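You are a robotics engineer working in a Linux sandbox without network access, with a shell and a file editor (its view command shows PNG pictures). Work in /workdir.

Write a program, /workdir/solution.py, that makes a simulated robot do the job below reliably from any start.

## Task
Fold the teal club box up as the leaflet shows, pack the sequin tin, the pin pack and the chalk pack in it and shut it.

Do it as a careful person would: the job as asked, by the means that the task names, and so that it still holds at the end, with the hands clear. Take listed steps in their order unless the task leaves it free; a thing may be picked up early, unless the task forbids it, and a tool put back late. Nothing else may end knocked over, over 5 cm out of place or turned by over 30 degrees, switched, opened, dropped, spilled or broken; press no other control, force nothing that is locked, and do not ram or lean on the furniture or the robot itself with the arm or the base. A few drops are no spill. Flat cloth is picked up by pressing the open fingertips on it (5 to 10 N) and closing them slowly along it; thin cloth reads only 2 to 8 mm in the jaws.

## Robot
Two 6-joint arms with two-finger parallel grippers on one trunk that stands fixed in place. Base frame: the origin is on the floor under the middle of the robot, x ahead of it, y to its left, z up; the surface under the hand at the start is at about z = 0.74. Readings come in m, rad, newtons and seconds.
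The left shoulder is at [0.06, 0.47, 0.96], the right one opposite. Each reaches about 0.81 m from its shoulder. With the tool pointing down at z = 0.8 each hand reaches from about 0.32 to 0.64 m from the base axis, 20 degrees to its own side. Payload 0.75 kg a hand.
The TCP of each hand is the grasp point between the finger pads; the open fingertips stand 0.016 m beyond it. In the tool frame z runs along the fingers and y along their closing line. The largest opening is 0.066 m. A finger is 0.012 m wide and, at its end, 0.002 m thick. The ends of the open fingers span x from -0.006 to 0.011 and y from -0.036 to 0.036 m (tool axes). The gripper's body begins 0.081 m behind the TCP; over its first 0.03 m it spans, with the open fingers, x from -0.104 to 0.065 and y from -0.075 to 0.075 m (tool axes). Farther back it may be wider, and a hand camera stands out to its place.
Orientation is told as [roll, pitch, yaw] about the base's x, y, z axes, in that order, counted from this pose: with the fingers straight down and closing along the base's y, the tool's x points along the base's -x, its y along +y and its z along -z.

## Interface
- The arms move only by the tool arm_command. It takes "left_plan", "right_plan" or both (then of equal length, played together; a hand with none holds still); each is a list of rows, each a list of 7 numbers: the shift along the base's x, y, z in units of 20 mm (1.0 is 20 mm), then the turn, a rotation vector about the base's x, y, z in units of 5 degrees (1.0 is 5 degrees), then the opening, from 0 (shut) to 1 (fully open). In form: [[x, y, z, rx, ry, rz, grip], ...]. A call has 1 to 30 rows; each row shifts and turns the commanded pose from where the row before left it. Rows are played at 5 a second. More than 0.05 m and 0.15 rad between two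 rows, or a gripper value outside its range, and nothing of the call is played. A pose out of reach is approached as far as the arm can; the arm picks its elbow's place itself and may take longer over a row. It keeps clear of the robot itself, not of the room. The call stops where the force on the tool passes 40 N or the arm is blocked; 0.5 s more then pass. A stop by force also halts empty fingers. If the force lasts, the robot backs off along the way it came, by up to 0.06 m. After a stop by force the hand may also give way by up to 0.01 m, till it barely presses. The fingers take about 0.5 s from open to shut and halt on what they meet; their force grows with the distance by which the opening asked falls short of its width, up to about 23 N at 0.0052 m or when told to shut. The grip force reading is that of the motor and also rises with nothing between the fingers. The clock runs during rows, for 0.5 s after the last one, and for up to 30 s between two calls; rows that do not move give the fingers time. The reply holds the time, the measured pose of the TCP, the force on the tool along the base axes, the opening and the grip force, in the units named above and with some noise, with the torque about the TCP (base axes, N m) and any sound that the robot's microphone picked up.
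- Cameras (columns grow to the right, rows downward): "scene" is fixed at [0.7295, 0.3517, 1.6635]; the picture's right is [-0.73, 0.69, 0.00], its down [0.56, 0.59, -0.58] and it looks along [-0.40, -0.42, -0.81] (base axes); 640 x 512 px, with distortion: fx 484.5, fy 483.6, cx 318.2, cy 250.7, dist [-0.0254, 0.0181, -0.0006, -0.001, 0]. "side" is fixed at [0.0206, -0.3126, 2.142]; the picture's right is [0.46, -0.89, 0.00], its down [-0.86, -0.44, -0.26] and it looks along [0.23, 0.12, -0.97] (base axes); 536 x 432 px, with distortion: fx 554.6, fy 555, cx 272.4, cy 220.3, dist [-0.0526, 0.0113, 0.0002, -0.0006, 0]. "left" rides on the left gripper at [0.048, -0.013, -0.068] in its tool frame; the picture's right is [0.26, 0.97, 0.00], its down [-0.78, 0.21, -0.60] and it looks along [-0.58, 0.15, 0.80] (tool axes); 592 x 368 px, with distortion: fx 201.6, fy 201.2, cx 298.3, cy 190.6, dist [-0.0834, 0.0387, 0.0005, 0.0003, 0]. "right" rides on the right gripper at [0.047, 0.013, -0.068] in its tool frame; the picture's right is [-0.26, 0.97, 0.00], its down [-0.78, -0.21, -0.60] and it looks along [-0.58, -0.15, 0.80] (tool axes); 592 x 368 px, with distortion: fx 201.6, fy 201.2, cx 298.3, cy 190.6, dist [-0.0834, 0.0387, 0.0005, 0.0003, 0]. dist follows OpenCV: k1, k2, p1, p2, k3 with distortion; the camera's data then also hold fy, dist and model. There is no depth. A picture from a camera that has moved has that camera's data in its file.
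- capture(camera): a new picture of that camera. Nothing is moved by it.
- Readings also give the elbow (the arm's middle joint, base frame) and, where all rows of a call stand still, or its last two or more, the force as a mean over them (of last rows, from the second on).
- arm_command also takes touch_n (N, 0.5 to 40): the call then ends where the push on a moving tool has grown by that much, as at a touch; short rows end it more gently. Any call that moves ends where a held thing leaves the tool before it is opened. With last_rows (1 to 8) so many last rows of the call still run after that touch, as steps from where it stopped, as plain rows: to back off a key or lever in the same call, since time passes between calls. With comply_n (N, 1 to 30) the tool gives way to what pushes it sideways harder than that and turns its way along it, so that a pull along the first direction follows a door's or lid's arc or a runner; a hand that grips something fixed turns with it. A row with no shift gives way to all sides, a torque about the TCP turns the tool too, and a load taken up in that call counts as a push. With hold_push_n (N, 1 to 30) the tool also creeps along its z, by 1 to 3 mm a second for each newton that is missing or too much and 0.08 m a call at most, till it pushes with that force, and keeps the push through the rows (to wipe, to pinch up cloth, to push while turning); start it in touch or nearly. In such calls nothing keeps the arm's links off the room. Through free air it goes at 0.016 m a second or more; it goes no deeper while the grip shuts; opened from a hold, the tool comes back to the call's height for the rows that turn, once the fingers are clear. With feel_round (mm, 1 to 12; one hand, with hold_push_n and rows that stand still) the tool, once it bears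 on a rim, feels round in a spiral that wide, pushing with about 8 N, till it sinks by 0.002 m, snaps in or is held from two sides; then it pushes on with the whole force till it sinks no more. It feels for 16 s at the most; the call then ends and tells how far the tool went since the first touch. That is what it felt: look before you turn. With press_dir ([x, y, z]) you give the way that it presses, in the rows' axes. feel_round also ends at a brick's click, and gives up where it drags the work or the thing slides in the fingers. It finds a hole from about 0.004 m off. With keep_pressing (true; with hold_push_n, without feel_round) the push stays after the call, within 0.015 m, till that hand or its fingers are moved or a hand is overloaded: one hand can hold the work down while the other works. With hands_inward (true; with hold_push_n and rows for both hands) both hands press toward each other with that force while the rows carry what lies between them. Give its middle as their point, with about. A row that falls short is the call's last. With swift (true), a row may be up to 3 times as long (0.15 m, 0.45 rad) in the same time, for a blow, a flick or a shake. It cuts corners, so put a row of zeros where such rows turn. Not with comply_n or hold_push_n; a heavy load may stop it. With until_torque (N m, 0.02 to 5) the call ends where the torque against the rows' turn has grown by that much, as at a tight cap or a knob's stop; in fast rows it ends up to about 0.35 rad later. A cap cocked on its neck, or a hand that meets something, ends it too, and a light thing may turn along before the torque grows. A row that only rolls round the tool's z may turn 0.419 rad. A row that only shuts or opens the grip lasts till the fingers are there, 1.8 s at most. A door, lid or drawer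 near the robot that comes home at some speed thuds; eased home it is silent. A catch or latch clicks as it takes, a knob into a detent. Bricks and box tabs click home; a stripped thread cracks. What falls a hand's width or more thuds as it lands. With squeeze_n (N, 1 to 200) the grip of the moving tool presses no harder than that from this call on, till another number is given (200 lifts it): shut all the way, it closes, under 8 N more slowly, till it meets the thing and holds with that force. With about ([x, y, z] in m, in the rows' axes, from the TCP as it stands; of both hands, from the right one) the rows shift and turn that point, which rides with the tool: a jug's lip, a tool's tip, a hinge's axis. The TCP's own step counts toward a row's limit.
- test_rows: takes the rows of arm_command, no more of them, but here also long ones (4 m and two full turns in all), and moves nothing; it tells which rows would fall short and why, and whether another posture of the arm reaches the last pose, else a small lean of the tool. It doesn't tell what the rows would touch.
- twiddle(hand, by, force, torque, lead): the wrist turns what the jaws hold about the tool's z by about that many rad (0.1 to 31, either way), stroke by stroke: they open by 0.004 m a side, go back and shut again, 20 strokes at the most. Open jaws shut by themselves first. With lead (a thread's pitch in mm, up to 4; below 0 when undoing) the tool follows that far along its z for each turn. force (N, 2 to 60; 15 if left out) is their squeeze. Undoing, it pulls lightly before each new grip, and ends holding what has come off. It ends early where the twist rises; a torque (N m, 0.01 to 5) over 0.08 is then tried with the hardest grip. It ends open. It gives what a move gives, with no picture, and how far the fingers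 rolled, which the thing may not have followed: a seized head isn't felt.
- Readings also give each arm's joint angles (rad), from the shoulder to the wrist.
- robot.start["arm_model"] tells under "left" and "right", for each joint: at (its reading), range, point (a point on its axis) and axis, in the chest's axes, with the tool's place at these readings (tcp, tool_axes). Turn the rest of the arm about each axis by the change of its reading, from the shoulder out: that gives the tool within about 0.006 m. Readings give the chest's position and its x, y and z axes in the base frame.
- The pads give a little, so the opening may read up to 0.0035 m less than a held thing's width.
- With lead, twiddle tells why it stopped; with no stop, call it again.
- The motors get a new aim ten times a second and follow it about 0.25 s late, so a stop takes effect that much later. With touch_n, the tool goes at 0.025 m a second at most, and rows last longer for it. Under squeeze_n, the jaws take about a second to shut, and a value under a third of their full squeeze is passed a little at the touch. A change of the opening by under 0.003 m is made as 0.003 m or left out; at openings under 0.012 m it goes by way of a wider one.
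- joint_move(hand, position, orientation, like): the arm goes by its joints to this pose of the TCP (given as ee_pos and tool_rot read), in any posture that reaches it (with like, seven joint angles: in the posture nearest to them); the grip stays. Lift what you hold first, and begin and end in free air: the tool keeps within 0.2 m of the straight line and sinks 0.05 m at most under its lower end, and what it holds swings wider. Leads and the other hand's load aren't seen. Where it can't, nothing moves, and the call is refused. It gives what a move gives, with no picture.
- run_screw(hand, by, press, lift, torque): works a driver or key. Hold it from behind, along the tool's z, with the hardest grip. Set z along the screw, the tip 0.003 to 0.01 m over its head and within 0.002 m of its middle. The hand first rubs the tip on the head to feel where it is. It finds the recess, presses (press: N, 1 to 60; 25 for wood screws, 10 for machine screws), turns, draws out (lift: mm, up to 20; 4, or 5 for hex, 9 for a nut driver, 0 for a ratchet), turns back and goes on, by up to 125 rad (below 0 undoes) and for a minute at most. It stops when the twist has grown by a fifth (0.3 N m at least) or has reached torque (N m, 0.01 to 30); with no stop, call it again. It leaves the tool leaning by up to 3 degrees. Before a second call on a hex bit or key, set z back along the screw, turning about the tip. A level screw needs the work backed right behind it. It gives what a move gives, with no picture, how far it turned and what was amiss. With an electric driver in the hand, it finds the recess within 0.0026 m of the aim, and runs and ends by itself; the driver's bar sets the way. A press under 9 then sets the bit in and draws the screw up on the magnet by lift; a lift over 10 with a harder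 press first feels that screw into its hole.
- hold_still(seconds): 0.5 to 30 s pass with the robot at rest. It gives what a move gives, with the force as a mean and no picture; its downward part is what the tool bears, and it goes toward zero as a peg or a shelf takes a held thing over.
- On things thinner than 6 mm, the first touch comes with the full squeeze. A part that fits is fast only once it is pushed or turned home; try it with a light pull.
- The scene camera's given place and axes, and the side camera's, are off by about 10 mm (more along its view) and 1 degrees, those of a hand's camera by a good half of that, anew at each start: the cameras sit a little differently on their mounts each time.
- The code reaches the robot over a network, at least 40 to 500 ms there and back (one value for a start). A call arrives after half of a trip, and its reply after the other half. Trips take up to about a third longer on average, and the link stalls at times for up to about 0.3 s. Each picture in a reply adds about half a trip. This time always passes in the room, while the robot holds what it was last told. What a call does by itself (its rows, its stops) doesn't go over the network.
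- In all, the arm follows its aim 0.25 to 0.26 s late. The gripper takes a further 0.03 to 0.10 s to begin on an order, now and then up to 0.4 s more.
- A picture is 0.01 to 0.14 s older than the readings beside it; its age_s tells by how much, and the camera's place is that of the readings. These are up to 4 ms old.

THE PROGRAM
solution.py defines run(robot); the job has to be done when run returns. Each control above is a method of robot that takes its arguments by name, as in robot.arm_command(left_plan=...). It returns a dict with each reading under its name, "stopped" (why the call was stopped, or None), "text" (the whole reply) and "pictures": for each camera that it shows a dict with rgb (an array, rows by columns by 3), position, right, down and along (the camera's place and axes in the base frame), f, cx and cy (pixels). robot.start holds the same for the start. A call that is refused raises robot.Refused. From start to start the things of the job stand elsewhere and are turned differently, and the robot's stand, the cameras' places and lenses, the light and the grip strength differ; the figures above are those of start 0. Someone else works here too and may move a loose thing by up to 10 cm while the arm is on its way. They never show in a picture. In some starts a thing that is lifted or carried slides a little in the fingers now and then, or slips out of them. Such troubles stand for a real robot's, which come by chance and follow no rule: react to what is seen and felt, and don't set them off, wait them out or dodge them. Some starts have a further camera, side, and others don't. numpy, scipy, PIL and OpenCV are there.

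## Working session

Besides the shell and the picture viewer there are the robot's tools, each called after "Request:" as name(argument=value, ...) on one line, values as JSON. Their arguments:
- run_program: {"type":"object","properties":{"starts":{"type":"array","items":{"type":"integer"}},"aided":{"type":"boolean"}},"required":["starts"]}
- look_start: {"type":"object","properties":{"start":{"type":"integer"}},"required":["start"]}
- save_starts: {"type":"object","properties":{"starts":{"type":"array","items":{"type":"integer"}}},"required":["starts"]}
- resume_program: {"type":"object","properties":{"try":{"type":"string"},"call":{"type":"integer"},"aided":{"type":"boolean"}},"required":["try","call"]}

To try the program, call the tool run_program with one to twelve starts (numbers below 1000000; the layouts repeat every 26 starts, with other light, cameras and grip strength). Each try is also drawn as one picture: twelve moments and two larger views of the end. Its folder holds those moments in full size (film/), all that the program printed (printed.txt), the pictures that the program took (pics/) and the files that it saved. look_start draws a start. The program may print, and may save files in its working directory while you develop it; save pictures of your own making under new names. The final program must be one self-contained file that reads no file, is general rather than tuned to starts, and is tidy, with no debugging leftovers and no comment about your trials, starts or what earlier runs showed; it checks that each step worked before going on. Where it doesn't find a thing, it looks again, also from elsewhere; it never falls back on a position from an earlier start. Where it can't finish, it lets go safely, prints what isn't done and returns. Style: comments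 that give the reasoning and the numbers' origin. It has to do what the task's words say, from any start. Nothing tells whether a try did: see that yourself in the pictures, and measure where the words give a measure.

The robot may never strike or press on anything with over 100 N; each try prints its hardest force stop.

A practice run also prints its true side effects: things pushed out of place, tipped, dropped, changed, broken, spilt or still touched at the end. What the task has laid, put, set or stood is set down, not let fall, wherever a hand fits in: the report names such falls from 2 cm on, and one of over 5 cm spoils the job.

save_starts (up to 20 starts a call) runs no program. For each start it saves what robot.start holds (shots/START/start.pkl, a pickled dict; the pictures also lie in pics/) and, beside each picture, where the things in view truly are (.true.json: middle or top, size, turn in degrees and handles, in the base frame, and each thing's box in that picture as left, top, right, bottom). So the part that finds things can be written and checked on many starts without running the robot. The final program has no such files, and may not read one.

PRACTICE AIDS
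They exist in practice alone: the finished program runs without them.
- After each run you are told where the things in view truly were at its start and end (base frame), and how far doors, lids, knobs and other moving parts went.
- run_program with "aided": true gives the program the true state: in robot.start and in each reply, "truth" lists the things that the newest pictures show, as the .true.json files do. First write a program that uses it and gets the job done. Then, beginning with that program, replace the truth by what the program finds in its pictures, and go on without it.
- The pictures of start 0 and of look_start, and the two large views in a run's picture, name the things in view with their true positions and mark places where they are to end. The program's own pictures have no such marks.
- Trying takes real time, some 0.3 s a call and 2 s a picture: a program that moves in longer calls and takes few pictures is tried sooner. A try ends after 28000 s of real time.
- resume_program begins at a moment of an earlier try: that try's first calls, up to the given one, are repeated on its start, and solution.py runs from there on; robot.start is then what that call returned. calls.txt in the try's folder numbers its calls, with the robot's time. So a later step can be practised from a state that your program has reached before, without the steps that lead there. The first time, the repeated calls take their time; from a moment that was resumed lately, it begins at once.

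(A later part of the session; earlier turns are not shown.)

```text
truly, parts that move: teal club box left back ear turns from 90 (shut) to 0 (open) degrees: 0 at the start, -36.2 to 161.1 on the way, 89.5 at the end; teal club box left lid wing turns from 90 (shut) to 0 (open) degrees: 0 at the start, 0 to 153.8 on the way, 89.6 at the end; teal club box left side turns from 90 (shut) to 0 (open) degrees: 0 at the start, 0 to 148.5 on the way, 90 at the end; teal club box back wall turns from 90 (shut) to 0 (open) degrees: -0 at the start, -0.8 to 90.7 on the way, 87.7 at the end; teal club box lid turns from 90 (shut) to 0 (open) degrees: 0 at the start, -1.1 to 94.8 on the way, 94.8 at the end; teal club box lid flap turns from 90 (shut) to 0 (open) degrees: 0 at the start, 0 to 116.7 on the way, 85 at the end; teal club box inner wall turns from 90 (shut) to 0 (open) degrees: 0 at the start, -0.4 to 110 on the way, 98.5 at the end; teal club box left front ear turns from 90 (shut) to 0 (open) degrees: -0 at the start, -36.3 to 146 on the way, 89.6 at the end
Looking again, since the fingertip slipped over the edge.
Looking again, since the fingertip slipped over the edge.
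The box is folded, packed and shut.

start 1063: the program ran to its end; ended at 1459 s after 576 calls; force stops 0; side effects: none; picture: runs/084_start1063/film.png
truly, at the start (base frame, m): teal club box middle [0.392, -0.147, 0.741], turned -6.0 degrees; sequin tin middle [0.558, -0.383, 0.75], turned -59.0 degrees; teal club box inside top [0.392, -0.145, 0.743], turned -6.0 degrees; pin pack middle [0.311, -0.419, 0.75], turned -86.0 degrees; chalk pack middle [0.303, 0.243, 0.749], turned -34.0 degrees; teal club box back wall middle [0.403, -0.042, 0.741], turned to -0.0 degrees (shut 90.0, open 0.0); teal club box left lid wing middle [0.313, 0.072, 0.741], turned to 0.0 degrees (shut 90.0, open 0.0); teal club box lid middle [0.413, 0.058, 0.741], turned to 0.0 degrees (shut 90.0, open 0.0); teal club box left back ear middle [0.293, -0.031, 0.741], turned to 0.0 degrees (shut 90.0, open 0.0); teal club box lid flap middle [0.422, 0.154, 0.741], turned to 0.0 degrees (shut 90.0, open 0.0); teal club box right lid wing middle [0.513, 0.051, 0.741], turned to 0.0 degrees (shut 90.0, open 0.0); teal club box left side middle [0.282, -0.136, 0.741], turned to 0.0 degrees (shut 90.0, open 0.0); teal club box right back ear middle [0.512, -0.053, 0.741], turned to 0.0 degrees (shut 90.0, open 0.0); teal club box inner wall middle [0.376, -0.306, 0.741], turned to 0.0 degrees (shut 90.0, open 0.0); teal club box left front ear middle [0.271, -0.243, 0.741], turned to -0.0 degrees (shut 90.0, open 0.0); teal club box wall top middle [0.378, -0.279, 0.741], turned to -0.0 degrees (shut 90.0, open 0.0)
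truly, at the end (base frame, m): teal club box middle [0.401, -0.009, 0.741], turned 2.0 degrees; sequin tin middle [0.362, 0.008, 0.753], turned 2.0 degrees; teal club box inside top [0.401, -0.008, 0.743], turned 2.0 degrees; pin pack middle [0.433, 0.017, 0.753], turned 1.0 degrees; chalk pack middle [0.408, -0.037, 0.752], turned 3.0 degrees; white lead middle [0.38, 0.503, 0.743]; white plug middle [0.359, 0.599, 0.746], turned 0.0 degrees; teal club box wall top middle [0.404, -0.088, 0.79], turned to 80.3 degrees (shut 90.0, open 0.0); teal club box left front ear middle [0.346, -0.09, 0.766], turned to 89.6 degrees (shut 90.0, open 0.0); teal club box front wall middle [0.404, -0.091, 0.766], turned to 89.5 degrees (shut 90.0, open 0.0); teal club box inner wall middle [0.404, -0.084, 0.767], turned to 98.7 degrees (shut 90.0, open 0.0); teal club box back wall middle [0.399, 0.073, 0.766], turned to 87.5 degrees (shut 90.0, open 0.0); teal club box left back ear middle [0.339, 0.067, 0.766], turned to 89.4 degrees (shut 90.0, open 0.0); teal club box lid flap middle [0.404, -0.079, 0.763], turned to 84.8 degrees (shut 90.0, open 0.0); teal club box right front ear middle [0.461, -0.086, 0.766], turned to 89.6 degrees (shut 90.0, open 0.0); teal club box right back ear middle [0.458, 0.071, 0.765], turned to 89.4 degrees (shut 90.0, open 0.0)
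truly, parts that move: teal club box back wall turns from 90 (shut) to 0 (open) degrees: -0 at the start, -1.1 to 90.6 on the way, 87.5 at the end; teal club box left lid wing turns from 90 (shut) to 0 (open) degrees: 0 at the start, 0 to 155.4 on the way, 90.2 at the end; teal club box lid turns from 90 (shut) to 0 (open) degrees: 0 at the start, -0.8 to 94.9 on the way, 94.9 at the end; teal club box left back ear turns from 90 (shut) to 0 (open) degrees: 0 at the start, -35.1 to 156.4 on the way, 89.4 at the end; teal club box lid flap turns from 90 (shut) to 0 (open) degrees: 0 at the start, 0 to 119.2 on the way, 84.8 at the end; teal club box right lid wing turns from 90 (shut) to 0 (open) degrees: 0 at the start, 0 to 159.3 on the way, 92.5 at the end; teal club box left side turns from 90 (shut) to 0 (open) degrees: 0 at the start, 0 to 148.3 on the way, 89.9 at the end; teal club box right back ear turns from 90 (shut) to 0 (open) degrees: 0 at the start, -48.4 to 172 on the way, 89.4 at the end
Looking again, since the pin pack slipped out of the fingers.
The box is folded, packed and shut.

start 1064: the program ran to its end; ended at 1377 s after 544 calls; force stops 0; side effects: none; picture: runs/084_start1064/film.png
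truly, at the start (base frame, m): teal club box middle [0.4, 0.003, 0.741], turned 179.0 degrees; sequin tin middle [0.29, -0.387, 0.75], turned 41.0 degrees; teal club box inside top [0.4, 0.001, 0.743], turned 179.0 degrees; pin pack middle [0.387, -0.433, 0.75], turned 92.0 degrees; chalk pack middle [0.501, 0.252, 0.749], turned 50.0 degrees; teal club box front wall middle [0.403, 0.109, 0.741], turned to -0.0 degrees (shut 90.0, open 0.0); teal club box right front ear middle [0.292, 0.113, 0.741], turned to -0.0 degrees (shut 90.0, open 0.0); teal club box wall top middle [0.403, 0.136, 0.741], turned to -0.0 degrees (shut 90.0, open 0.0); teal club box right side middle [0.289, 0.005, 0.741], turned to 0.0 degrees (shut 90.0, open 0.0); teal club box inner wall middle [0.404, 0.163, 0.741], turned to 0.0 degrees (shut 90.0, open 0.0); teal club box left front ear middle [0.513, 0.107, 0.741], turned to -0.0 degrees (shut 90.0, open 0.0); teal club box left side middle [0.511, 0.0, 0.741], turned to 0.0 degrees (shut 90.0, open 0.0); teal club box right back ear middle [0.287, -0.1, 0.741], turned to 0.0 degrees (shut 90.0, open 0.0); teal club box back wall middle [0.398, -0.103, 0.741], turned to -0.0 degrees (shut 90.0, open 0.0); teal club box lid middle [0.395, -0.203, 0.741], turned to 0.0 degrees (shut 90.0, open 0.0); teal club box lid flap middle [0.393, -0.299, 0.741], turned to 0.0 degrees (shut 90.0, open 0.0)
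truly, at the end (base frame, m): teal club box middle [0.403, 0.004, 0.741], turned 177.0 degrees; sequin tin middle [0.362, -0.016, 0.753], turned -163.0 degrees; teal club box inside top [0.403, 0.002, 0.743], turned 177.0 degrees; pin pack middle [0.44, -0.024, 0.753], turned 177.0 degrees; chalk pack middle [0.399, 0.036, 0.752], turned 178.0 degrees; white lead middle [0.38, 0.503, 0.743]; white plug middle [0.359, 0.599, 0.746], turned 0.0 degrees; white plug middle [0.401, 0.599, 0.746], turned 0.0 degrees; teal club box wall top middle [0.407, 0.082, 0.79], turned to 81.0 degrees (shut 90.0, open 0.0); teal club box right front ear middle [0.35, 0.085, 0.766], turned to 89.6 degrees (shut 90.0, open 0.0); teal club box front wall middle [0.407, 0.085, 0.766], turned to 89.5 degrees (shut 90.0, open 0.0); teal club box inner wall middle [0.407, 0.078, 0.767], turned to 98.1 degrees (shut 90.0, open 0.0); teal club box back wall middle [0.399, -0.079, 0.766], turned to 87.5 degrees (shut 90.0, open 0.0); teal club box right back ear middle [0.34, -0.072, 0.765], turned to 89.4 degrees (shut 90.0, open 0.0); teal club box lid flap middle [0.407, 0.074, 0.763], turned to 84.8 degrees (shut 90.0, open 0.0); teal club box left front ear middle [0.464, 0.079, 0.766], turned to 89.6 degrees (shut 90.0, open 0.0)
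truly, parts that move: teal club box front wall turns from 90 (shut) to 0 (open) degrees: -0 at the start, -0 to 94.6 on the way, 89.5 at the end; teal club box right front ear turns from 90 (shut) to 0 (open) degrees: -0 at the start, -40.1 to 146.2 on the way, 89.6 at the end; teal club box wall top turns from 90 (shut) to 0 (open) degrees: -0 at the start, -0 to 97.6 on the way, 81 at the end; teal club box right side turns from 90 (shut) to 0 (open) degrees: 0 at the start, 0 to 149.5 on the way, 90 at the end; teal club box inner wall turns from 90 (shut) to 0 (open) degrees: 0 at the start, 0 to 110.1 on the way, 98.1 at the end; teal club box left front ear turns from 90 (shut) to 0 (open) degrees: -0 at the start, -33.1 to 138 on the way, 89.6 at the end; teal club box left side turns from 90 (shut) to 0 (open) degrees: 0 at the start, 0 to 147.9 on the way, 89.9 at the end; teal club box right back ear turns from 90 (shut) to 0 (open) degrees: 0 at the start, -40.1 to 170 on the way, 89.4 at the end
The box is folded, packed and shut.

start 1065: the program ran to its end; ended at 1614 s after 622 calls; force stops 0; side effects: none; picture: runs/084_start1065/film.png
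truly, at the start (base frame, m): teal club box middle [0.446, -0.133, 0.741], turned -8.0 degrees; sequin tin middle [0.51, -0.388, 0.75], turned 45.0 degrees; teal club box inside top [0.446, -0.132, 0.743], turned -8.0 degrees; pin pack middle [0.412, -0.476, 0.75], turned 164.0 degrees; chalk pack middle [0.398, 0.255, 0.749], turned 94.0 degrees; teal club box inner wall middle [0.423, -0.292, 0.741], turned to 0.0 degrees (shut 90.0, open 0.0); teal club box wall top middle [0.427, -0.265, 0.741], turned to -0.0 degrees (shut 90.0, open 0.0); teal club box front wall middle [0.431, -0.238, 0.741], turned to -0.0 degrees (shut 90.0, open 0.0); teal club box left back ear middle [0.351, -0.014, 0.741], turned to 0.0 degrees (shut 90.0, open 0.0); teal club box left front ear middle [0.321, -0.224, 0.741], turned to -0.0 degrees (shut 90.0, open 0.0); teal club box left lid wing middle [0.376, 0.088, 0.741], turned to 0.0 degrees (shut 90.0, open 0.0); teal club box left side middle [0.336, -0.118, 0.741], turned to 0.0 degrees (shut 90.0, open 0.0); teal club box right front ear middle [0.54, -0.255, 0.741], turned to -0.0 degrees (shut 90.0, open 0.0); teal club box back wall middle [0.461, -0.029, 0.741], turned to -0.0 degrees (shut 90.0, open 0.0); teal club box lid middle [0.475, 0.071, 0.741], turned to 0.0 degrees (shut 90.0, open 0.0); teal club box right side middle [0.555, -0.149, 0.741], turned to 0.0 degrees (shut 90.0, open 0.0)
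truly, at the end (base frame, m): teal club box middle [0.403, -0.007, 0.741], turned 3.0 degrees; sequin tin middle [0.36, 0.008, 0.753], turned -178.0 degrees; teal club box inside top [0.403, -0.005, 0.743], turned 3.0 degrees; pin pack middle [0.431, 0.017, 0.753], turned 3.0 degrees; chalk pack middle [0.399, -0.036, 0.752], turned -177.0 degrees; white lead middle [0.48, 0.503, 0.743]; white plug middle [0.459, 0.599, 0.746], turned 0.0 degrees; white plug middle [0.501, 0.599, 0.746], turned 0.0 degrees; teal club box wall top middle [0.407, -0.086, 0.79], turned to 80.2 degrees (shut 90.0, open 0.0); teal club box left front ear middle [0.35, -0.088, 0.765], turned to 89.6 degrees (shut 90.0, open 0.0); teal club box front wall middle [0.407, -0.089, 0.766], turned to 89.5 degrees (shut 90.0, open 0.0); teal club box inner wall middle [0.407, -0.082, 0.767], turned to 98.8 degrees (shut 90.0, open 0.0); teal club box back wall middle [0.399, 0.075, 0.766], turned to 87.5 degrees (shut 90.0, open 0.0); teal club box left back ear middle [0.34, 0.068, 0.765], turned to 89.5 degrees (shut 90.0, open 0.0); teal club box lid flap middle [0.407, -0.077, 0.763], turned to 84.8 degrees (shut 90.0, open 0.0); teal club box right front ear middle [0.464, -0.083, 0.766], turned to 89.6 degrees (shut 90.0, open 0.0)
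truly, parts that move: teal club box inner wall turns from 90 (shut) to 0 (open) degrees: 0 at the start, 0 to 110.7 on the way, 98.8 at the end; teal club box wall top turns from 90 (shut) to 0 (open) degrees: -0 at the start, -0 to 98 on the way, 80.2 at the end; teal club box front wall turns from 90 (shut) to 0 (open) degrees: -0 at the start, -0 to 93.6 on the way, 89.5 at the end; teal club box left back ear turns from 90 (shut) to 0 (open) degrees: 0 at the start, -49.6 to 156.2 on the way, 89.5 at the end; teal club box left front ear turns from 90 (shut) to 0 (open) degrees: -0 at the start, -49.6 to 144.9 on the way, 89.6 at the end; teal club box left lid wing turns from 90 (shut) to 0 (open) degrees: 0 at the start, -0.1 to 154.3 on the way, 90 at the end; teal club box left side turns from 90 (shut) to 0 (open) degrees: 0 at the start, 0 to 152 on the way, 91.2 at the end; teal club box right front ear turns from 90 (shut) to 0 (open) degrees: -0 at the start, -42.7 to 137.8 on the way, 89.6 at the end
Looking again, since the fingertip slipped over the edge.
Looking again, since the fingertip slipped over the edge.
Looking again, since the sequin tin slipped out of the fingers.
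The box is folded, packed and shut.

start 1066: the program ran to its end; ended at 1489 s after 546 calls; force stops 0; side effects: none; picture: runs/084_start1066/film.png
truly, at the start (base frame, m): teal club box middle [0.395, -0.118, 0.741], turned -145.0 degrees; sequin tin middle [0.389, -0.507, 0.75], turned 45.0 degrees; teal club box inside top [0.395, -0.119, 0.743], turned -145.0 degrees; pin pack middle [0.337, -0.359, 0.75], turned 28.0 degrees; chalk pack middle [0.395, 0.308, 0.749], turned -115.0 degrees; teal club box right lid wing middle [0.431, -0.347, 0.741], turned to 0.0 degrees (shut 90.0, open 0.0); teal club box inner wall middle [0.303, 0.014, 0.741], turned to 0.0 degrees (shut 90.0, open 0.0); teal club box wall top middle [0.319, -0.008, 0.741], turned to -0.0 degrees (shut 90.0, open 0.0); teal club box front wall middle [0.334, -0.031, 0.741], turned to -0.0 degrees (shut 90.0, open 0.0); teal club box right front ear middle [0.242, -0.092, 0.741], turned to -0.0 degrees (shut 90.0, open 0.0); teal club box right back ear middle [0.364, -0.267, 0.741], turned to 0.0 degrees (shut 90.0, open 0.0); teal club box left front ear middle [0.424, 0.033, 0.741], turned to -0.0 degrees (shut 90.0, open 0.0); teal club box lid middle [0.512, -0.287, 0.741], turned to 0.0 degrees (shut 90.0, open 0.0); teal club box lid flap middle [0.567, -0.366, 0.741], turned to 0.0 degrees (shut 90.0, open 0.0); teal club box right side middle [0.304, -0.181, 0.741], turned to 0.0 degrees (shut 90.0, open 0.0); teal club box back wall middle [0.455, -0.205, 0.741], turned to -0.0 degrees (shut 90.0, open 0.0)
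truly, at the end (base frame, m): teal club box middle [0.404, 0.004, 0.741], turned 177.0 degrees; sequin tin middle [0.362, -0.016, 0.753], turned 178.0 degrees; teal club box inside top [0.404, 0.002, 0.743], turned 177.0 degrees; pin pack middle [0.43, -0.022, 0.753], turned 177.0 degrees; chalk pack middle [0.403, 0.036, 0.752], turned -3.0 degrees; white lead middle [0.38, 0.503, 0.743]; white plug middle [0.359, 0.599, 0.746], turned 0.0 degrees; white plug middle [0.401, 0.599, 0.746], turned 0.0 degrees; teal club box wall top middle [0.408, 0.082, 0.79], turned to 80.9 degrees (shut 90.0, open 0.0); teal club box right front ear middle [0.351, 0.085, 0.766], turned to 89.6 degrees (shut 90.0, open 0.0); teal club box front wall middle [0.408, 0.086, 0.766], turned to 89.5 degrees (shut 90.0, open 0.0); teal club box inner wall middle [0.408, 0.079, 0.767], turned to 98.2 degrees (shut 90.0, open 0.0); teal club box lid flap middle [0.408, 0.074, 0.763], turned to 84.8 degrees (shut 90.0, open 0.0); teal club box back wall middle [0.4, -0.079, 0.766], turned to 87.5 degrees (shut 90.0, open 0.0); teal club box right back ear middle [0.34, -0.071, 0.765], turned to 89.4 degrees (shut 90.0, open 0.0); teal club box left front ear middle [0.465, 0.079, 0.766], turned to 89.6 degrees (shut 90.0, open 0.0)
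truly, parts that move: teal club box right lid wing turns from 90 (shut) to 0 (open) degrees: 0 at the start, 0 to 154.7 on the way, 90.3 at the end; teal club box inner wall turns from 90 (shut) to 0 (open) degrees: 0 at the start, -0.5 to 110.2 on the way, 98.2 at the end; teal club box wall top turns from 90 (shut) to 0 (open) degrees: -0 at the start, -0 to 98 on the way, 80.9 at the end; teal club box front wall turns from 90 (shut) to 0 (open) degrees: -0 at the start, -0 to 95.6 on the way, 89.5 at the end; teal club box right front ear turns from 90 (shut) to 0 (open) degrees: -0 at the start, -41.1 to 145.9 on the way, 89.6 at the end; teal club box right back ear turns from 90 (shut) to 0 (open) degrees: 0 at the start, -41.1 to 157.5 on the way, 89.4 at the end; teal club box left front ear turns from 90 (shut) to 0 (open) degrees: -0 at the start, -35.4 to 136.4 on the way, 89.6 at the end; teal club box lid turns from 90 (shut) to 0 (open) degrees: 0 at the start, -1 to 94.9 on the way, 94.9 at the end
The box is folded, packed and shut.

start 1067: the program ran to its end; ended at 1922 s after 621 calls; force stops 0; side effects: none; picture: runs/084_start1067/film.png
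truly, at the start (base frame, m): teal club box middle [0.538, -0.198, 0.741], turned 9.0 degrees; sequin tin middle [0.42, -0.394, 0.75], turned -15.0 degrees; teal club box inside top [0.538, -0.196, 0.743], turned 9.0 degrees; pin pack middle [0.389, -0.505, 0.75], turned 89.0 degrees; chalk pack middle [0.458, 0.257, 0.749], turned -173.0 degrees; teal club box left lid wing middle [0.408, -0.006, 0.741], turned to 0.0 degrees (shut 90.0, open 0.0); teal club box left back ear middle [0.413, -0.11, 0.741], turned to 0.0 degrees (shut 90.0, open 0.0); teal club box lid middle [0.508, 0.006, 0.741], turned to 0.0 degrees (shut 90.0, open 0.0); teal club box lid flap middle [0.493, 0.101, 0.741], turned to 0.0 degrees (shut 90.0, open 0.0); teal club box back wall middle [0.522, -0.093, 0.741], turned to -0.0 degrees (shut 90.0, open 0.0); teal club box left side middle [0.429, -0.214, 0.741], turned to 0.0 degrees (shut 90.0, open 0.0); teal club box left front ear middle [0.445, -0.321, 0.741], turned to -0.0 degrees (shut 90.0, open 0.0); teal club box front wall middle [0.554, -0.303, 0.741], turned to -0.0 degrees (shut 90.0, open 0.0); teal club box wall top middle [0.558, -0.33, 0.741], turned to -0.0 degrees (shut 90.0, open 0.0); teal club box right lid wing middle [0.606, 0.024, 0.741], turned to 0.0 degrees (shut 90.0, open 0.0); teal club box inner wall middle [0.562, -0.356, 0.741], turned to 0.0 degrees (shut 90.0, open 0.0)
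truly, at the end (base frame, m): teal club box middle [0.4, -0.004, 0.741], turned 2.0 degrees; sequin tin middle [0.363, 0.017, 0.753], turned 0.0 degrees; teal club box inside top [0.399, -0.002, 0.743], turned 2.0 degrees; pin pack middle [0.429, 0.021, 0.753], turned -179.0 degrees; chalk pack middle [0.4, -0.033, 0.752], turned -178.0 degrees; white lead middle [0.48, 0.503, 0.743]; white plug middle [0.459, 0.599, 0.746], turned 0.0 degrees; white plug middle [0.501, 0.599, 0.746], turned 0.0 degrees; teal club box wall top middle [0.402, -0.082, 0.79], turned to 80.1 degrees (shut 90.0, open 0.0); teal club box left front ear middle [0.345, -0.084, 0.765], turned to 89.6 degrees (shut 90.0, open 0.0); teal club box front wall middle [0.402, -0.085, 0.766], turned to 89.5 degrees (shut 90.0, open 0.0); teal club box back wall middle [0.397, 0.079, 0.766], turned to 87.5 degrees (shut 90.0, open 0.0); teal club box left back ear middle [0.338, 0.073, 0.765], turned to 89.5 degrees (shut 90.0, open 0.0); teal club box inner wall middle [0.402, -0.078, 0.767], turned to 98.9 degrees (shut 90.0, open 0.0); teal club box lid flap middle [0.402, -0.074, 0.763], turned to 84.8 degrees (shut 90.0, open 0.0); teal club box right back ear middle [0.457, 0.077, 0.766], turned to 89.4 degrees (shut 90.0, open 0.0)
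truly, parts that move: teal club box left lid wing turns from 90 (shut) to 0 (open) degrees: 0 at the start, -0.7 to 157.2 on the way, 92.5 at the end; teal club box left back ear turns from 90 (shut) to 0 (open) degrees: 0 at the start, -65 to 159.3 on the way, 89.5 at the end; teal club box lid turns from 90 (shut) to 0 (open) degrees: 0 at the start, -1 to 94.9 on the way, 94.9 at the end; teal club box lid flap turns from 90 (shut) to 0 (open) degrees: 0 at the start, 0 to 120.3 on the way, 84.8 at the end; teal club box back wall turns from 90 (shut) to 0 (open) degrees: -0 at the start, -1 to 90.6 on the way, 87.5 at the end; teal club box left side turns from 90 (shut) to 0 (open) degrees: 0 at the start, 0 to 156.6 on the way, 91.4 at the end; teal club box left front ear turns from 90 (shut) to 0 (open) degrees: -0 at the start, -65 to 137 on the way, 89.6 at the end; teal club box front wall turns from 90 (shut) to 0 (open) degrees: -0 at the start, -0 to 92.4 on the way, 89.5 at the end
Looking again, since the fingertip slipped over the edge.
Looking again, since the fingertip slipped over the edge.
The box is folded, packed and shut.

start 1068: the program ran to its end; ended at 1739 s after 640 calls; force stops 0; side effects: none; picture: runs/084_start1068/film.png
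truly, at the start (base frame, m): teal club box middle [0.521, -0.175, 0.741], turned 12.0 degrees; sequin tin middle [0.54, -0.447, 0.75], turned 60.0 degrees; teal club box inside top [0.52, -0.173, 0.743], turned 12.0 degrees; pin pack middle [0.406, -0.414, 0.75], turned 133.0 degrees; chalk pack middle [0.5, 0.233, 0.749], turned -128.0 degrees; teal club box left lid wing middle [0.378, 0.008, 0.741], turned to 0.0 degrees (shut 90.0, open 0.0); teal club box lid flap middle [0.456, 0.12, 0.741], turned to 0.0 degrees (shut 90.0, open 0.0); teal club box lid middle [0.477, 0.027, 0.741], turned to 0.0 degrees (shut 90.0, open 0.0); teal club box left front ear middle [0.436, -0.303, 0.741], turned to -0.0 degrees (shut 90.0, open 0.0); teal club box left back ear middle [0.39, -0.096, 0.741], turned to 0.0 degrees (shut 90.0, open 0.0); teal club box left side middle [0.413, -0.198, 0.741], turned to 0.0 degrees (shut 90.0, open 0.0); teal club box back wall middle [0.498, -0.071, 0.741], turned to -0.0 degrees (shut 90.0, open 0.0); teal club box right lid wing middle [0.574, 0.051, 0.741], turned to 0.0 degrees (shut 90.0, open 0.0); teal club box wall top middle [0.549, -0.305, 0.741], turned to -0.0 degrees (shut 90.0, open 0.0); teal club box front wall middle [0.543, -0.278, 0.741], turned to -0.0 degrees (shut 90.0, open 0.0); teal club box inner wall middle [0.555, -0.331, 0.741], turned to 0.0 degrees (shut 90.0, open 0.0)
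truly, at the end (base frame, m): teal club box middle [0.402, -0.007, 0.741], turned 2.0 degrees; sequin tin middle [0.366, 0.014, 0.753], turned -179.0 degrees; teal club box inside top [0.402, -0.005, 0.743], turned 2.0 degrees; pin pack middle [0.433, 0.019, 0.753], turned -180.0 degrees; chalk pack middle [0.407, -0.033, 0.752], turned 2.0 degrees; white lead middle [0.48, 0.503, 0.743]; teal club box wall top middle [0.405, -0.085, 0.79], turned to 79.9 degrees (shut 90.0, open 0.0); teal club box left front ear middle [0.348, -0.087, 0.765], turned to 89.6 degrees (shut 90.0, open 0.0); teal club box front wall middle [0.405, -0.089, 0.766], turned to 89.5 degrees (shut 90.0, open 0.0); teal club box inner wall middle [0.404, -0.082, 0.767], turned to 99.1 degrees (shut 90.0, open 0.0); teal club box back wall middle [0.4, 0.076, 0.766], turned to 87.5 degrees (shut 90.0, open 0.0); teal club box left back ear middle [0.341, 0.07, 0.765], turned to 89.6 degrees (shut 90.0, open 0.0); teal club box lid flap middle [0.404, -0.077, 0.763], turned to 84.8 degrees (shut 90.0, open 0.0); teal club box right front ear middle [0.462, -0.084, 0.766], turned to 89.6 degrees (shut 90.0, open 0.0); teal club box right back ear middle [0.46, 0.073, 0.766], turned to 89.4 degrees (shut 90.0, open 0.0); teal club box left side middle [0.317, -0.009, 0.766], turned to 91.4 degrees (shut 90.0, open 0.0)
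truly, parts that move: teal club box left lid wing turns from 90 (shut) to 0 (open) degrees: 0 at the start, -0.2 to 156.3 on the way, 91.3 at the end; teal club box lid flap turns from 90 (shut) to 0 (open) degrees: 0 at the start, 0 to 120.4 on the way, 84.8 at the end; teal club box lid turns from 90 (shut) to 0 (open) degrees: 0 at the start, -1.2 to 94.9 on the way, 94.9 at the end; teal club box left front ear turns from 90 (shut) to 0 (open) degrees: -0 at the start, -56.2 to 139.4 on the way, 89.6 at the end; teal club box left back ear turns from 90 (shut) to 0 (open) degrees: 0 at the start, -56.1 to 164.8 on the way, 89.6 at the end; teal club box left side turns from 90 (shut) to 0 (open) degrees: 0 at the start, 0 to 153.9 on the way, 91.4 at the end; teal club box back wall turns from 90 (shut) to 0 (open) degrees: -0 at the start, -1.1 to 90.7 on the way, 87.5 at the end; teal club box right lid wing turns from 90 (shut) to 0 (open) degrees: 0 at the start, 0 to 158.9 on the way, 92.7 at the end
Looking again, since the fingertip slipped over the edge.
Looking again, since the fingertip slipped over the edge.
The box is folded, packed and shut.

start 1069: the program ran to its end; ended at 222 s after 98 calls; force stops 0; side effects: none; picture: runs/084_start1069/film.png
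truly, at the start (base frame, m): teal club box middle [0.417, -0.182, 0.741], turned 0.0 degrees; sequin tin middle [0.318, -0.48, 0.75], turned -141.0 degrees; teal club box inside top [0.417, -0.18, 0.743], turned 0.0 degrees; pin pack middle [0.408, -0.44, 0.75], turned 154.0 degrees; chalk pack middle [0.496, 0.279, 0.749], turned -112.0 degrees; teal club box left lid wing middle [0.318, 0.028, 0.741], turned to 0.0 degrees (shut 90.0, open 0.0); teal club box left back ear middle [0.307, -0.076, 0.741], turned to 0.0 degrees (shut 90.0, open 0.0); teal club box lid middle [0.418, 0.024, 0.741], turned to 0.0 degrees (shut 90.0, open 0.0); teal club box back wall middle [0.418, -0.076, 0.741], turned to -0.0 degrees (shut 90.0, open 0.0); teal club box lid flap middle [0.419, 0.12, 0.741], turned to 0.0 degrees (shut 90.0, open 0.0); teal club box left side middle [0.307, -0.182, 0.741], turned to 0.0 degrees (shut 90.0, open 0.0); teal club box right lid wing middle [0.519, 0.027, 0.741], turned to 0.0 degrees (shut 90.0, open 0.0); teal club box right back ear middle [0.528, -0.077, 0.741], turned to 0.0 degrees (shut 90.0, open 0.0); teal club box left front ear middle [0.306, -0.289, 0.741], turned to -0.0 degrees (shut 90.0, open 0.0); teal club box inner wall middle [0.417, -0.342, 0.741], turned to 0.0 degrees (shut 90.0, open 0.0); teal club box wall top middle [0.417, -0.315, 0.741], turned to -0.0 degrees (shut 90.0, open 0.0)
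truly, at the end (base frame, m): teal club box middle [0.417, -0.182, 0.741], turned 0.0 degrees; sequin tin middle [0.318, -0.48, 0.75], turned -141.0 degrees; teal club box inside top [0.417, -0.18, 0.743], turned 0.0 degrees; pin pack middle [0.408, -0.44, 0.75], turned 154.0 degrees; chalk pack middle [0.496, 0.279, 0.749], turned -112.0 degrees; teal club box inner wall middle [0.417, -0.342, 0.741], turned to 0.0 degrees (shut 90.0, open 0.0); white lead middle [0.43, 0.453, 0.743]; teal club box left front ear middle [0.306, -0.289, 0.741], turned to -0.0 degrees (shut 90.0, open 0.0); teal club box wall top middle [0.417, -0.315, 0.741], turned to -0.0 degrees (shut 90.0, open 0.0); teal club box front wall middle [0.417, -0.288, 0.741], turned to -0.0 degrees (shut 90.0, open 0.0); white plug middle [0.409, 0.549, 0.746], turned 0.0 degrees; white plug middle [0.451, 0.549, 0.746], turned 0.0 degrees; teal club box right front ear middle [0.527, -0.29, 0.741], turned to -0.0 degrees (shut 90.0, open 0.0); teal club box left side middle [0.307, -0.182, 0.741], turned to 0.0 degrees (shut 90.0, open 0.0); teal club box right side middle [0.528, -0.183, 0.741], turned to 0.0 degrees (shut 90.0, open 0.0); teal club box lid flap middle [0.419, 0.12, 0.741], turned to 0.0 degrees (shut 90.0, open 0.0)
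truly, parts that move: teal club box left lid wing turns from 90 (shut) to 0 (open) degrees: 0 at the start, 0 to 0 on the way, 0 at the end; teal club box left back ear turns from 90 (shut) to 0 (open) degrees: 0 at the start, 0 to 0 on the way, 0 at the end; teal club box lid turns from 90 (shut) to 0 (open) degrees: 0 at the start, 0 to 0 on the way, 0 at the end; teal club box back wall turns from 90 (shut) to 0 (open) degrees: -0 at the start, -0 to -0 on the way, -0 at the end; teal club box lid flap turns from 90 (shut) to 0 (open) degrees: 0 at the start, 0 to 0 on the way, 0 at the end; teal club box left side turns from 90 (shut) to 0 (open) degrees: 0 at the start, 0 to 0 on the way, 0 at the end; teal club box right lid wing turns from 90 (shut) to 0 (open) degrees: 0 at the start, 0 to 0 on the way, 0 at the end; teal club box right back ear turns from 90 (shut) to 0 (open) degrees: 0 at the start, 0 to 0 on the way, 0 at the end
Gave up: the sequin tin was not found. Not done: making room for the box, folding the box, packing it, shutting it, checking that it stays shut.

start 1070: the program ran to its end; ended at 1460 s after 538 calls; force stops 0; side effects: none; picture: runs/084_start1070/film.png
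truly, at the start (base frame, m): teal club box middle [0.447, -0.112, 0.741], turned 143.0 degrees; sequin tin middle [0.52, -0.375, 0.75], turned -26.0 degrees; teal club box inside top [0.446, -0.113, 0.743], turned 143.0 degrees; pin pack middle [0.369, -0.485, 0.75], turned 110.0 degrees; chalk pack middle [0.461, 0.226, 0.749], turned -76.0 degrees; teal club box right front ear middle [0.424, 0.041, 0.741], turned to -0.0 degrees (shut 90.0, open 0.0); teal club box right side middle [0.359, -0.045, 0.741], turned to 0.0 degrees (shut 90.0, open 0.0); teal club box front wall middle [0.511, -0.028, 0.741], turned to -0.0 degrees (shut 90.0, open 0.0); teal club box wall top middle [0.527, -0.006, 0.741], turned to -0.0 degrees (shut 90.0, open 0.0); teal club box right back ear middle [0.295, -0.129, 0.741], turned to 0.0 degrees (shut 90.0, open 0.0); teal club box lid middle [0.322, -0.276, 0.741], turned to 0.0 degrees (shut 90.0, open 0.0); teal club box left lid wing middle [0.4, -0.339, 0.741], turned to 0.0 degrees (shut 90.0, open 0.0); teal club box lid flap middle [0.264, -0.352, 0.741], turned to 0.0 degrees (shut 90.0, open 0.0); teal club box inner wall middle [0.544, 0.016, 0.741], turned to 0.0 degrees (shut 90.0, open 0.0); teal club box back wall middle [0.383, -0.196, 0.741], turned to -0.0 degrees (shut 90.0, open 0.0); teal club box left back ear middle [0.471, -0.262, 0.741], turned to 0.0 degrees (shut 90.0, open 0.0)
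truly, at the end (base frame, m): teal club box middle [0.404, 0.005, 0.741], turned 178.0 degrees; sequin tin middle [0.363, -0.013, 0.753], turned -1.0 degrees; teal club box inside top [0.404, 0.003, 0.743], turned 178.0 degrees; pin pack middle [0.44, -0.02, 0.753], turned 178.0 degrees; chalk pack middle [0.402, 0.037, 0.752], turned -1.0 degrees; white lead middle [0.38, 0.503, 0.743]; white plug middle [0.359, 0.599, 0.746], turned 0.0 degrees; teal club box wall top middle [0.407, 0.083, 0.79], turned to 80.8 degrees (shut 90.0, open 0.0); teal club box right front ear middle [0.349, 0.085, 0.766], turned to 89.6 degrees (shut 90.0, open 0.0); teal club box front wall middle [0.407, 0.086, 0.766], turned to 89.5 degrees (shut 90.0, open 0.0); teal club box right back ear middle [0.342, -0.072, 0.765], turned to 89.4 degrees (shut 90.0, open 0.0); teal club box inner wall middle [0.407, 0.079, 0.767], turned to 98.3 degrees (shut 90.0, open 0.0); teal club box back wall middle [0.401, -0.078, 0.766], turned to 87.5 degrees (shut 90.0, open 0.0); teal club box lid flap middle [0.406, 0.075, 0.763], turned to 84.8 degrees (shut 90.0, open 0.0); teal club box left front ear middle [0.464, 0.081, 0.766], turned to 89.6 degrees (shut 90.0, open 0.0); teal club box left back ear middle [0.461, -0.076, 0.765], turned to 89.4 degrees (shut 90.0, open 0.0)
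truly, parts that move: teal club box right front ear turns from 90 (shut) to 0 (open) degrees: -0 at the start, -33 to 158.1 on the way, 89.6 at the end; teal club box right side turns from 90 (shut) to 0 (open) degrees: 0 at the start, 0 to 147.8 on the way, 90 at the end; teal club box front wall turns from 90 (shut) to 0 (open) degrees: -0 at the start, -0 to 94.8 on the way, 89.5 at the end; teal club box wall top turns from 90 (shut) to 0 (open) degrees: -0 at the start, -0 to 98 on the way, 80.8 at the end; teal club box right back ear turns from 90 (shut) to 0 (open) degrees: 0 at the start, -32.9 to 158.6 on the way, 89.4 at the end; teal club box lid turns from 90 (shut) to 0 (open) degrees: 0 at the start, -1 to 94.9 on the way, 94.9 at the end; teal club box left lid wing turns from 90 (shut) to 0 (open) degrees: 0 at the start, 0 to 159.1 on the way, 92.6 at the end; teal club box lid flap turns from 90 (shut) to 0 (open) degrees: 0 at the start, 0 to 118.1 on the way, 84.8 at the end
The box is folded, packed and shut.

start 1071: the program ran to its end; ended at 1849 s after 653 calls; force stops 0; side effects: none; picture: runs/084_start1071/film.png
truly, at the start (base frame, m): teal club box middle [0.478, -0.164, 0.741], turned 26.0 degrees; sequin tin middle [0.372, -0.367, 0.75], turned 102.0 degrees; teal club box inside top [0.477, -0.163, 0.743], turned 26.0 degrees; pin pack middle [0.564, -0.432, 0.75], turned -138.0 degrees; chalk pack middle [0.56, 0.279, 0.749], turned -95.0 degrees; teal club box lid middle [0.389, 0.021, 0.741], turned to -0.0 degrees (shut 90.0, open 0.0); teal club box left front ear middle [0.425, -0.309, 0.741], turned to -0.0 degrees (shut 90.0, open 0.0); teal club box left lid wing middle [0.297, -0.019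, 0.741], turned to 0.0 degrees (shut 90.0, open 0.0); teal club box left side middle [0.378, -0.212, 0.741], turned to 0.0 degrees (shut 90.0, open 0.0); teal club box lid flap middle [0.347, 0.108, 0.741], turned to 0.0 degrees (shut 90.0, open 0.0); teal club box back wall middle [0.432, -0.069, 0.741], turned to -0.0 degrees (shut 90.0, open 0.0); teal club box left back ear middle [0.333, -0.118, 0.741], turned to 0.0 degrees (shut 90.0, open 0.0); teal club box front wall middle [0.524, -0.26, 0.741], turned to -0.0 degrees (shut 90.0, open 0.0); teal club box right lid wing middle [0.478, 0.068, 0.741], turned to 0.0 degrees (shut 90.0, open 0.0); teal club box wall top middle [0.536, -0.284, 0.741], turned to -0.0 degrees (shut 90.0, open 0.0); teal club box inner wall middle [0.548, -0.309, 0.741], turned to 0.0 degrees (shut 90.0, open 0.0)
truly, at the end (base frame, m): teal club box middle [0.396, -0.006, 0.741], turned 3.0 degrees; sequin tin middle [0.361, 0.016, 0.753], turned -177.0 degrees; teal club box inside top [0.396, -0.004, 0.743], turned 3.0 degrees; pin pack middle [0.428, 0.021, 0.753], turned -178.0 degrees; chalk pack middle [0.399, -0.032, 0.752], turned -177.0 degrees; white lead middle [0.48, 0.503, 0.743]; white plug middle [0.501, 0.599, 0.746], turned 0.0 degrees; teal club box wall top middle [0.4, -0.084, 0.79], turned to 80.1 degrees (shut 90.0, open 0.0); teal club box front wall middle [0.4, -0.087, 0.766], turned to 89.5 degrees (shut 90.0, open 0.0); teal club box back wall middle [0.393, 0.077, 0.766], turned to 87.5 degrees (shut 90.0, open 0.0); teal club box inner wall middle [0.4, -0.08, 0.767], turned to 98.9 degrees (shut 90.0, open 0.0); teal club box left back ear middle [0.334, 0.07, 0.765], turned to 89.5 degrees (shut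 90.0, open 0.0); teal club box lid flap middle [0.4, -0.076, 0.763], turned to 84.8 degrees (shut 90.0, open 0.0); teal club box right back ear middle [0.453, 0.075, 0.766], turned to 89.4 degrees (shut 90.0, open 0.0); teal club box left side middle [0.311, -0.009, 0.766], turned to 91.3 degrees (shut 90.0, open 0.0); teal club box lid middle [0.396, 0.001, 0.786], turned to 94.9 degrees (shut 90.0, open 0.0)
truly, parts that move: teal club box lid turns from 90 (shut) to 0 (open) degrees: -0 at the start, -0.9 to 94.9 on the way, 94.9 at the end; teal club box left front ear turns from 90 (shut) to 0 (open) degrees: -0 at the start, -50.2 to 148.3 on the way, 89.6 at the end; teal club box left lid wing turns from 90 (shut) to 0 (open) degrees: 0 at the start, -0.1 to 156.2 on the way, 91 at the end; teal club box left side turns from 90 (shut) to 0 (open) degrees: 0 at the start, 0 to 152.2 on the way, 91.3 at the end; teal club box lid flap turns from 90 (shut) to 0 (open) degrees: 0 at the start, 0 to 118.7 on the way, 84.8 at the end; teal club box back wall turns from 90 (shut) to 0 (open) degrees: -0 at the start, -1.2 to 90.6 on the way, 87.5 at the end; teal club box left back ear turns from 90 (shut) to 0 (open) degrees: 0 at the start, -50.1 to 158.2 on the way, 89.5 at the end; teal club box front wall turns from 90 (shut) to 0 (open) degrees: -0 at the start, -0 to 94.8 on the way, 89.5 at the end
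Looking again, since the fingertip slipped over the edge.
Looking again, since the fingertip slipped over the edge.
Looking again, since the chalk pack is not gripped across its width.
The box is folded, packed and shut.
```

```bash
cd /workdir/dev; ls ../runs/084_start1069/pics | grep png | tr '\n' ' '; cat ../runs/084_start1069/printed.txt
```

```text
000_left.png 000_right.png 000_scene.png 000_side.png 004_scene.png 005_side.png 009_left.png 012_left.png 014_left.png 017_left.png 021_left.png 023_left.png 026_left.png 028_left.png 032_right.png 035_right.png 037_right.png 040_right.png 043_right.png 047_right.png 050_right.png 052_right.png 055_scene.png 056_side.png 059_right.png 063_left.png 064_right.png 065_left.png 071_left.png 075_right.png 077_scene.png 078_side.png 079_scene.png 080_side.png 082_right.png 086_left.png 090_right.png 094_left.png 097_right.png 101_left.png 105_right.png 108_left.png 111_right.png 114_scene.png 115_side.png 116_scene.png 117_side.png 119_right.png Gave up: the sequin tin was not found. Not done: making room for the box, folding the box, packing it, shutting it, checking that it stays shut.
```

```bash
cd /workdir; ls runs/084_start1069 runs/084_start1069/pics | head -150; cat runs/084_start1069/printed.txt; cmp solution.py dev/old/final_084.py && echo same
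```

```text
runs/084_start1069:
calls.txt
film
film.png
pics
printed.txt
solution.py

runs/084_start1069/pics:
000_left.json
000_left.png
000_right.json
000_right.png
000_scene.json
000_scene.png
000_side.json
000_side.png
004_scene.json
004_scene.png
005_side.json
005_side.png
009_left.json
009_left.png
012_left.json
012_left.png
014_left.json
014_left.png
017_left.json
017_left.png
021_left.json
021_left.png
023_left.json
023_left.png
026_left.json
026_left.png
028_left.json
028_left.png
032_right.json
032_right.png
035_right.json
035_right.png
037_right.json
037_right.png
040_right.json
040_right.png
043_right.json
043_right.png
047_right.json
047_right.png
050_right.json
050_right.png
052_right.json
052_right.png
055_scene.json
055_scene.png
056_side.json
056_side.png
059_right.json
059_right.png
063_left.json
063_left.png
064_right.json
064_right.png
065_left.json
065_left.png
071_left.json
071_left.png
075_right.json
075_right.png
077_scene.json
077_scene.png
078_side.json
078_side.png
079_scene.json
079_scene.png
080_side.json
080_side.png
082_right.json
082_right.png
086_left.json
086_left.png
090_right.json
090_right.png
094_left.json
094_left.png
097_right.json
097_right.png
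101_left.json
101_left.png
105_right.json
105_right.png
108_left.json
108_left.png
111_right.json
111_right.png
114_scene.json
114_scene.png
115_side.json
115_side.png
116_scene.json
116_scene.png
117_side.json
117_side.png
119_right.json
119_right.png
Gave up: the sequin tin was not found. Not done: making room for the box, folding the box, packing it, shutting it, checking that it stays shut.
same
```

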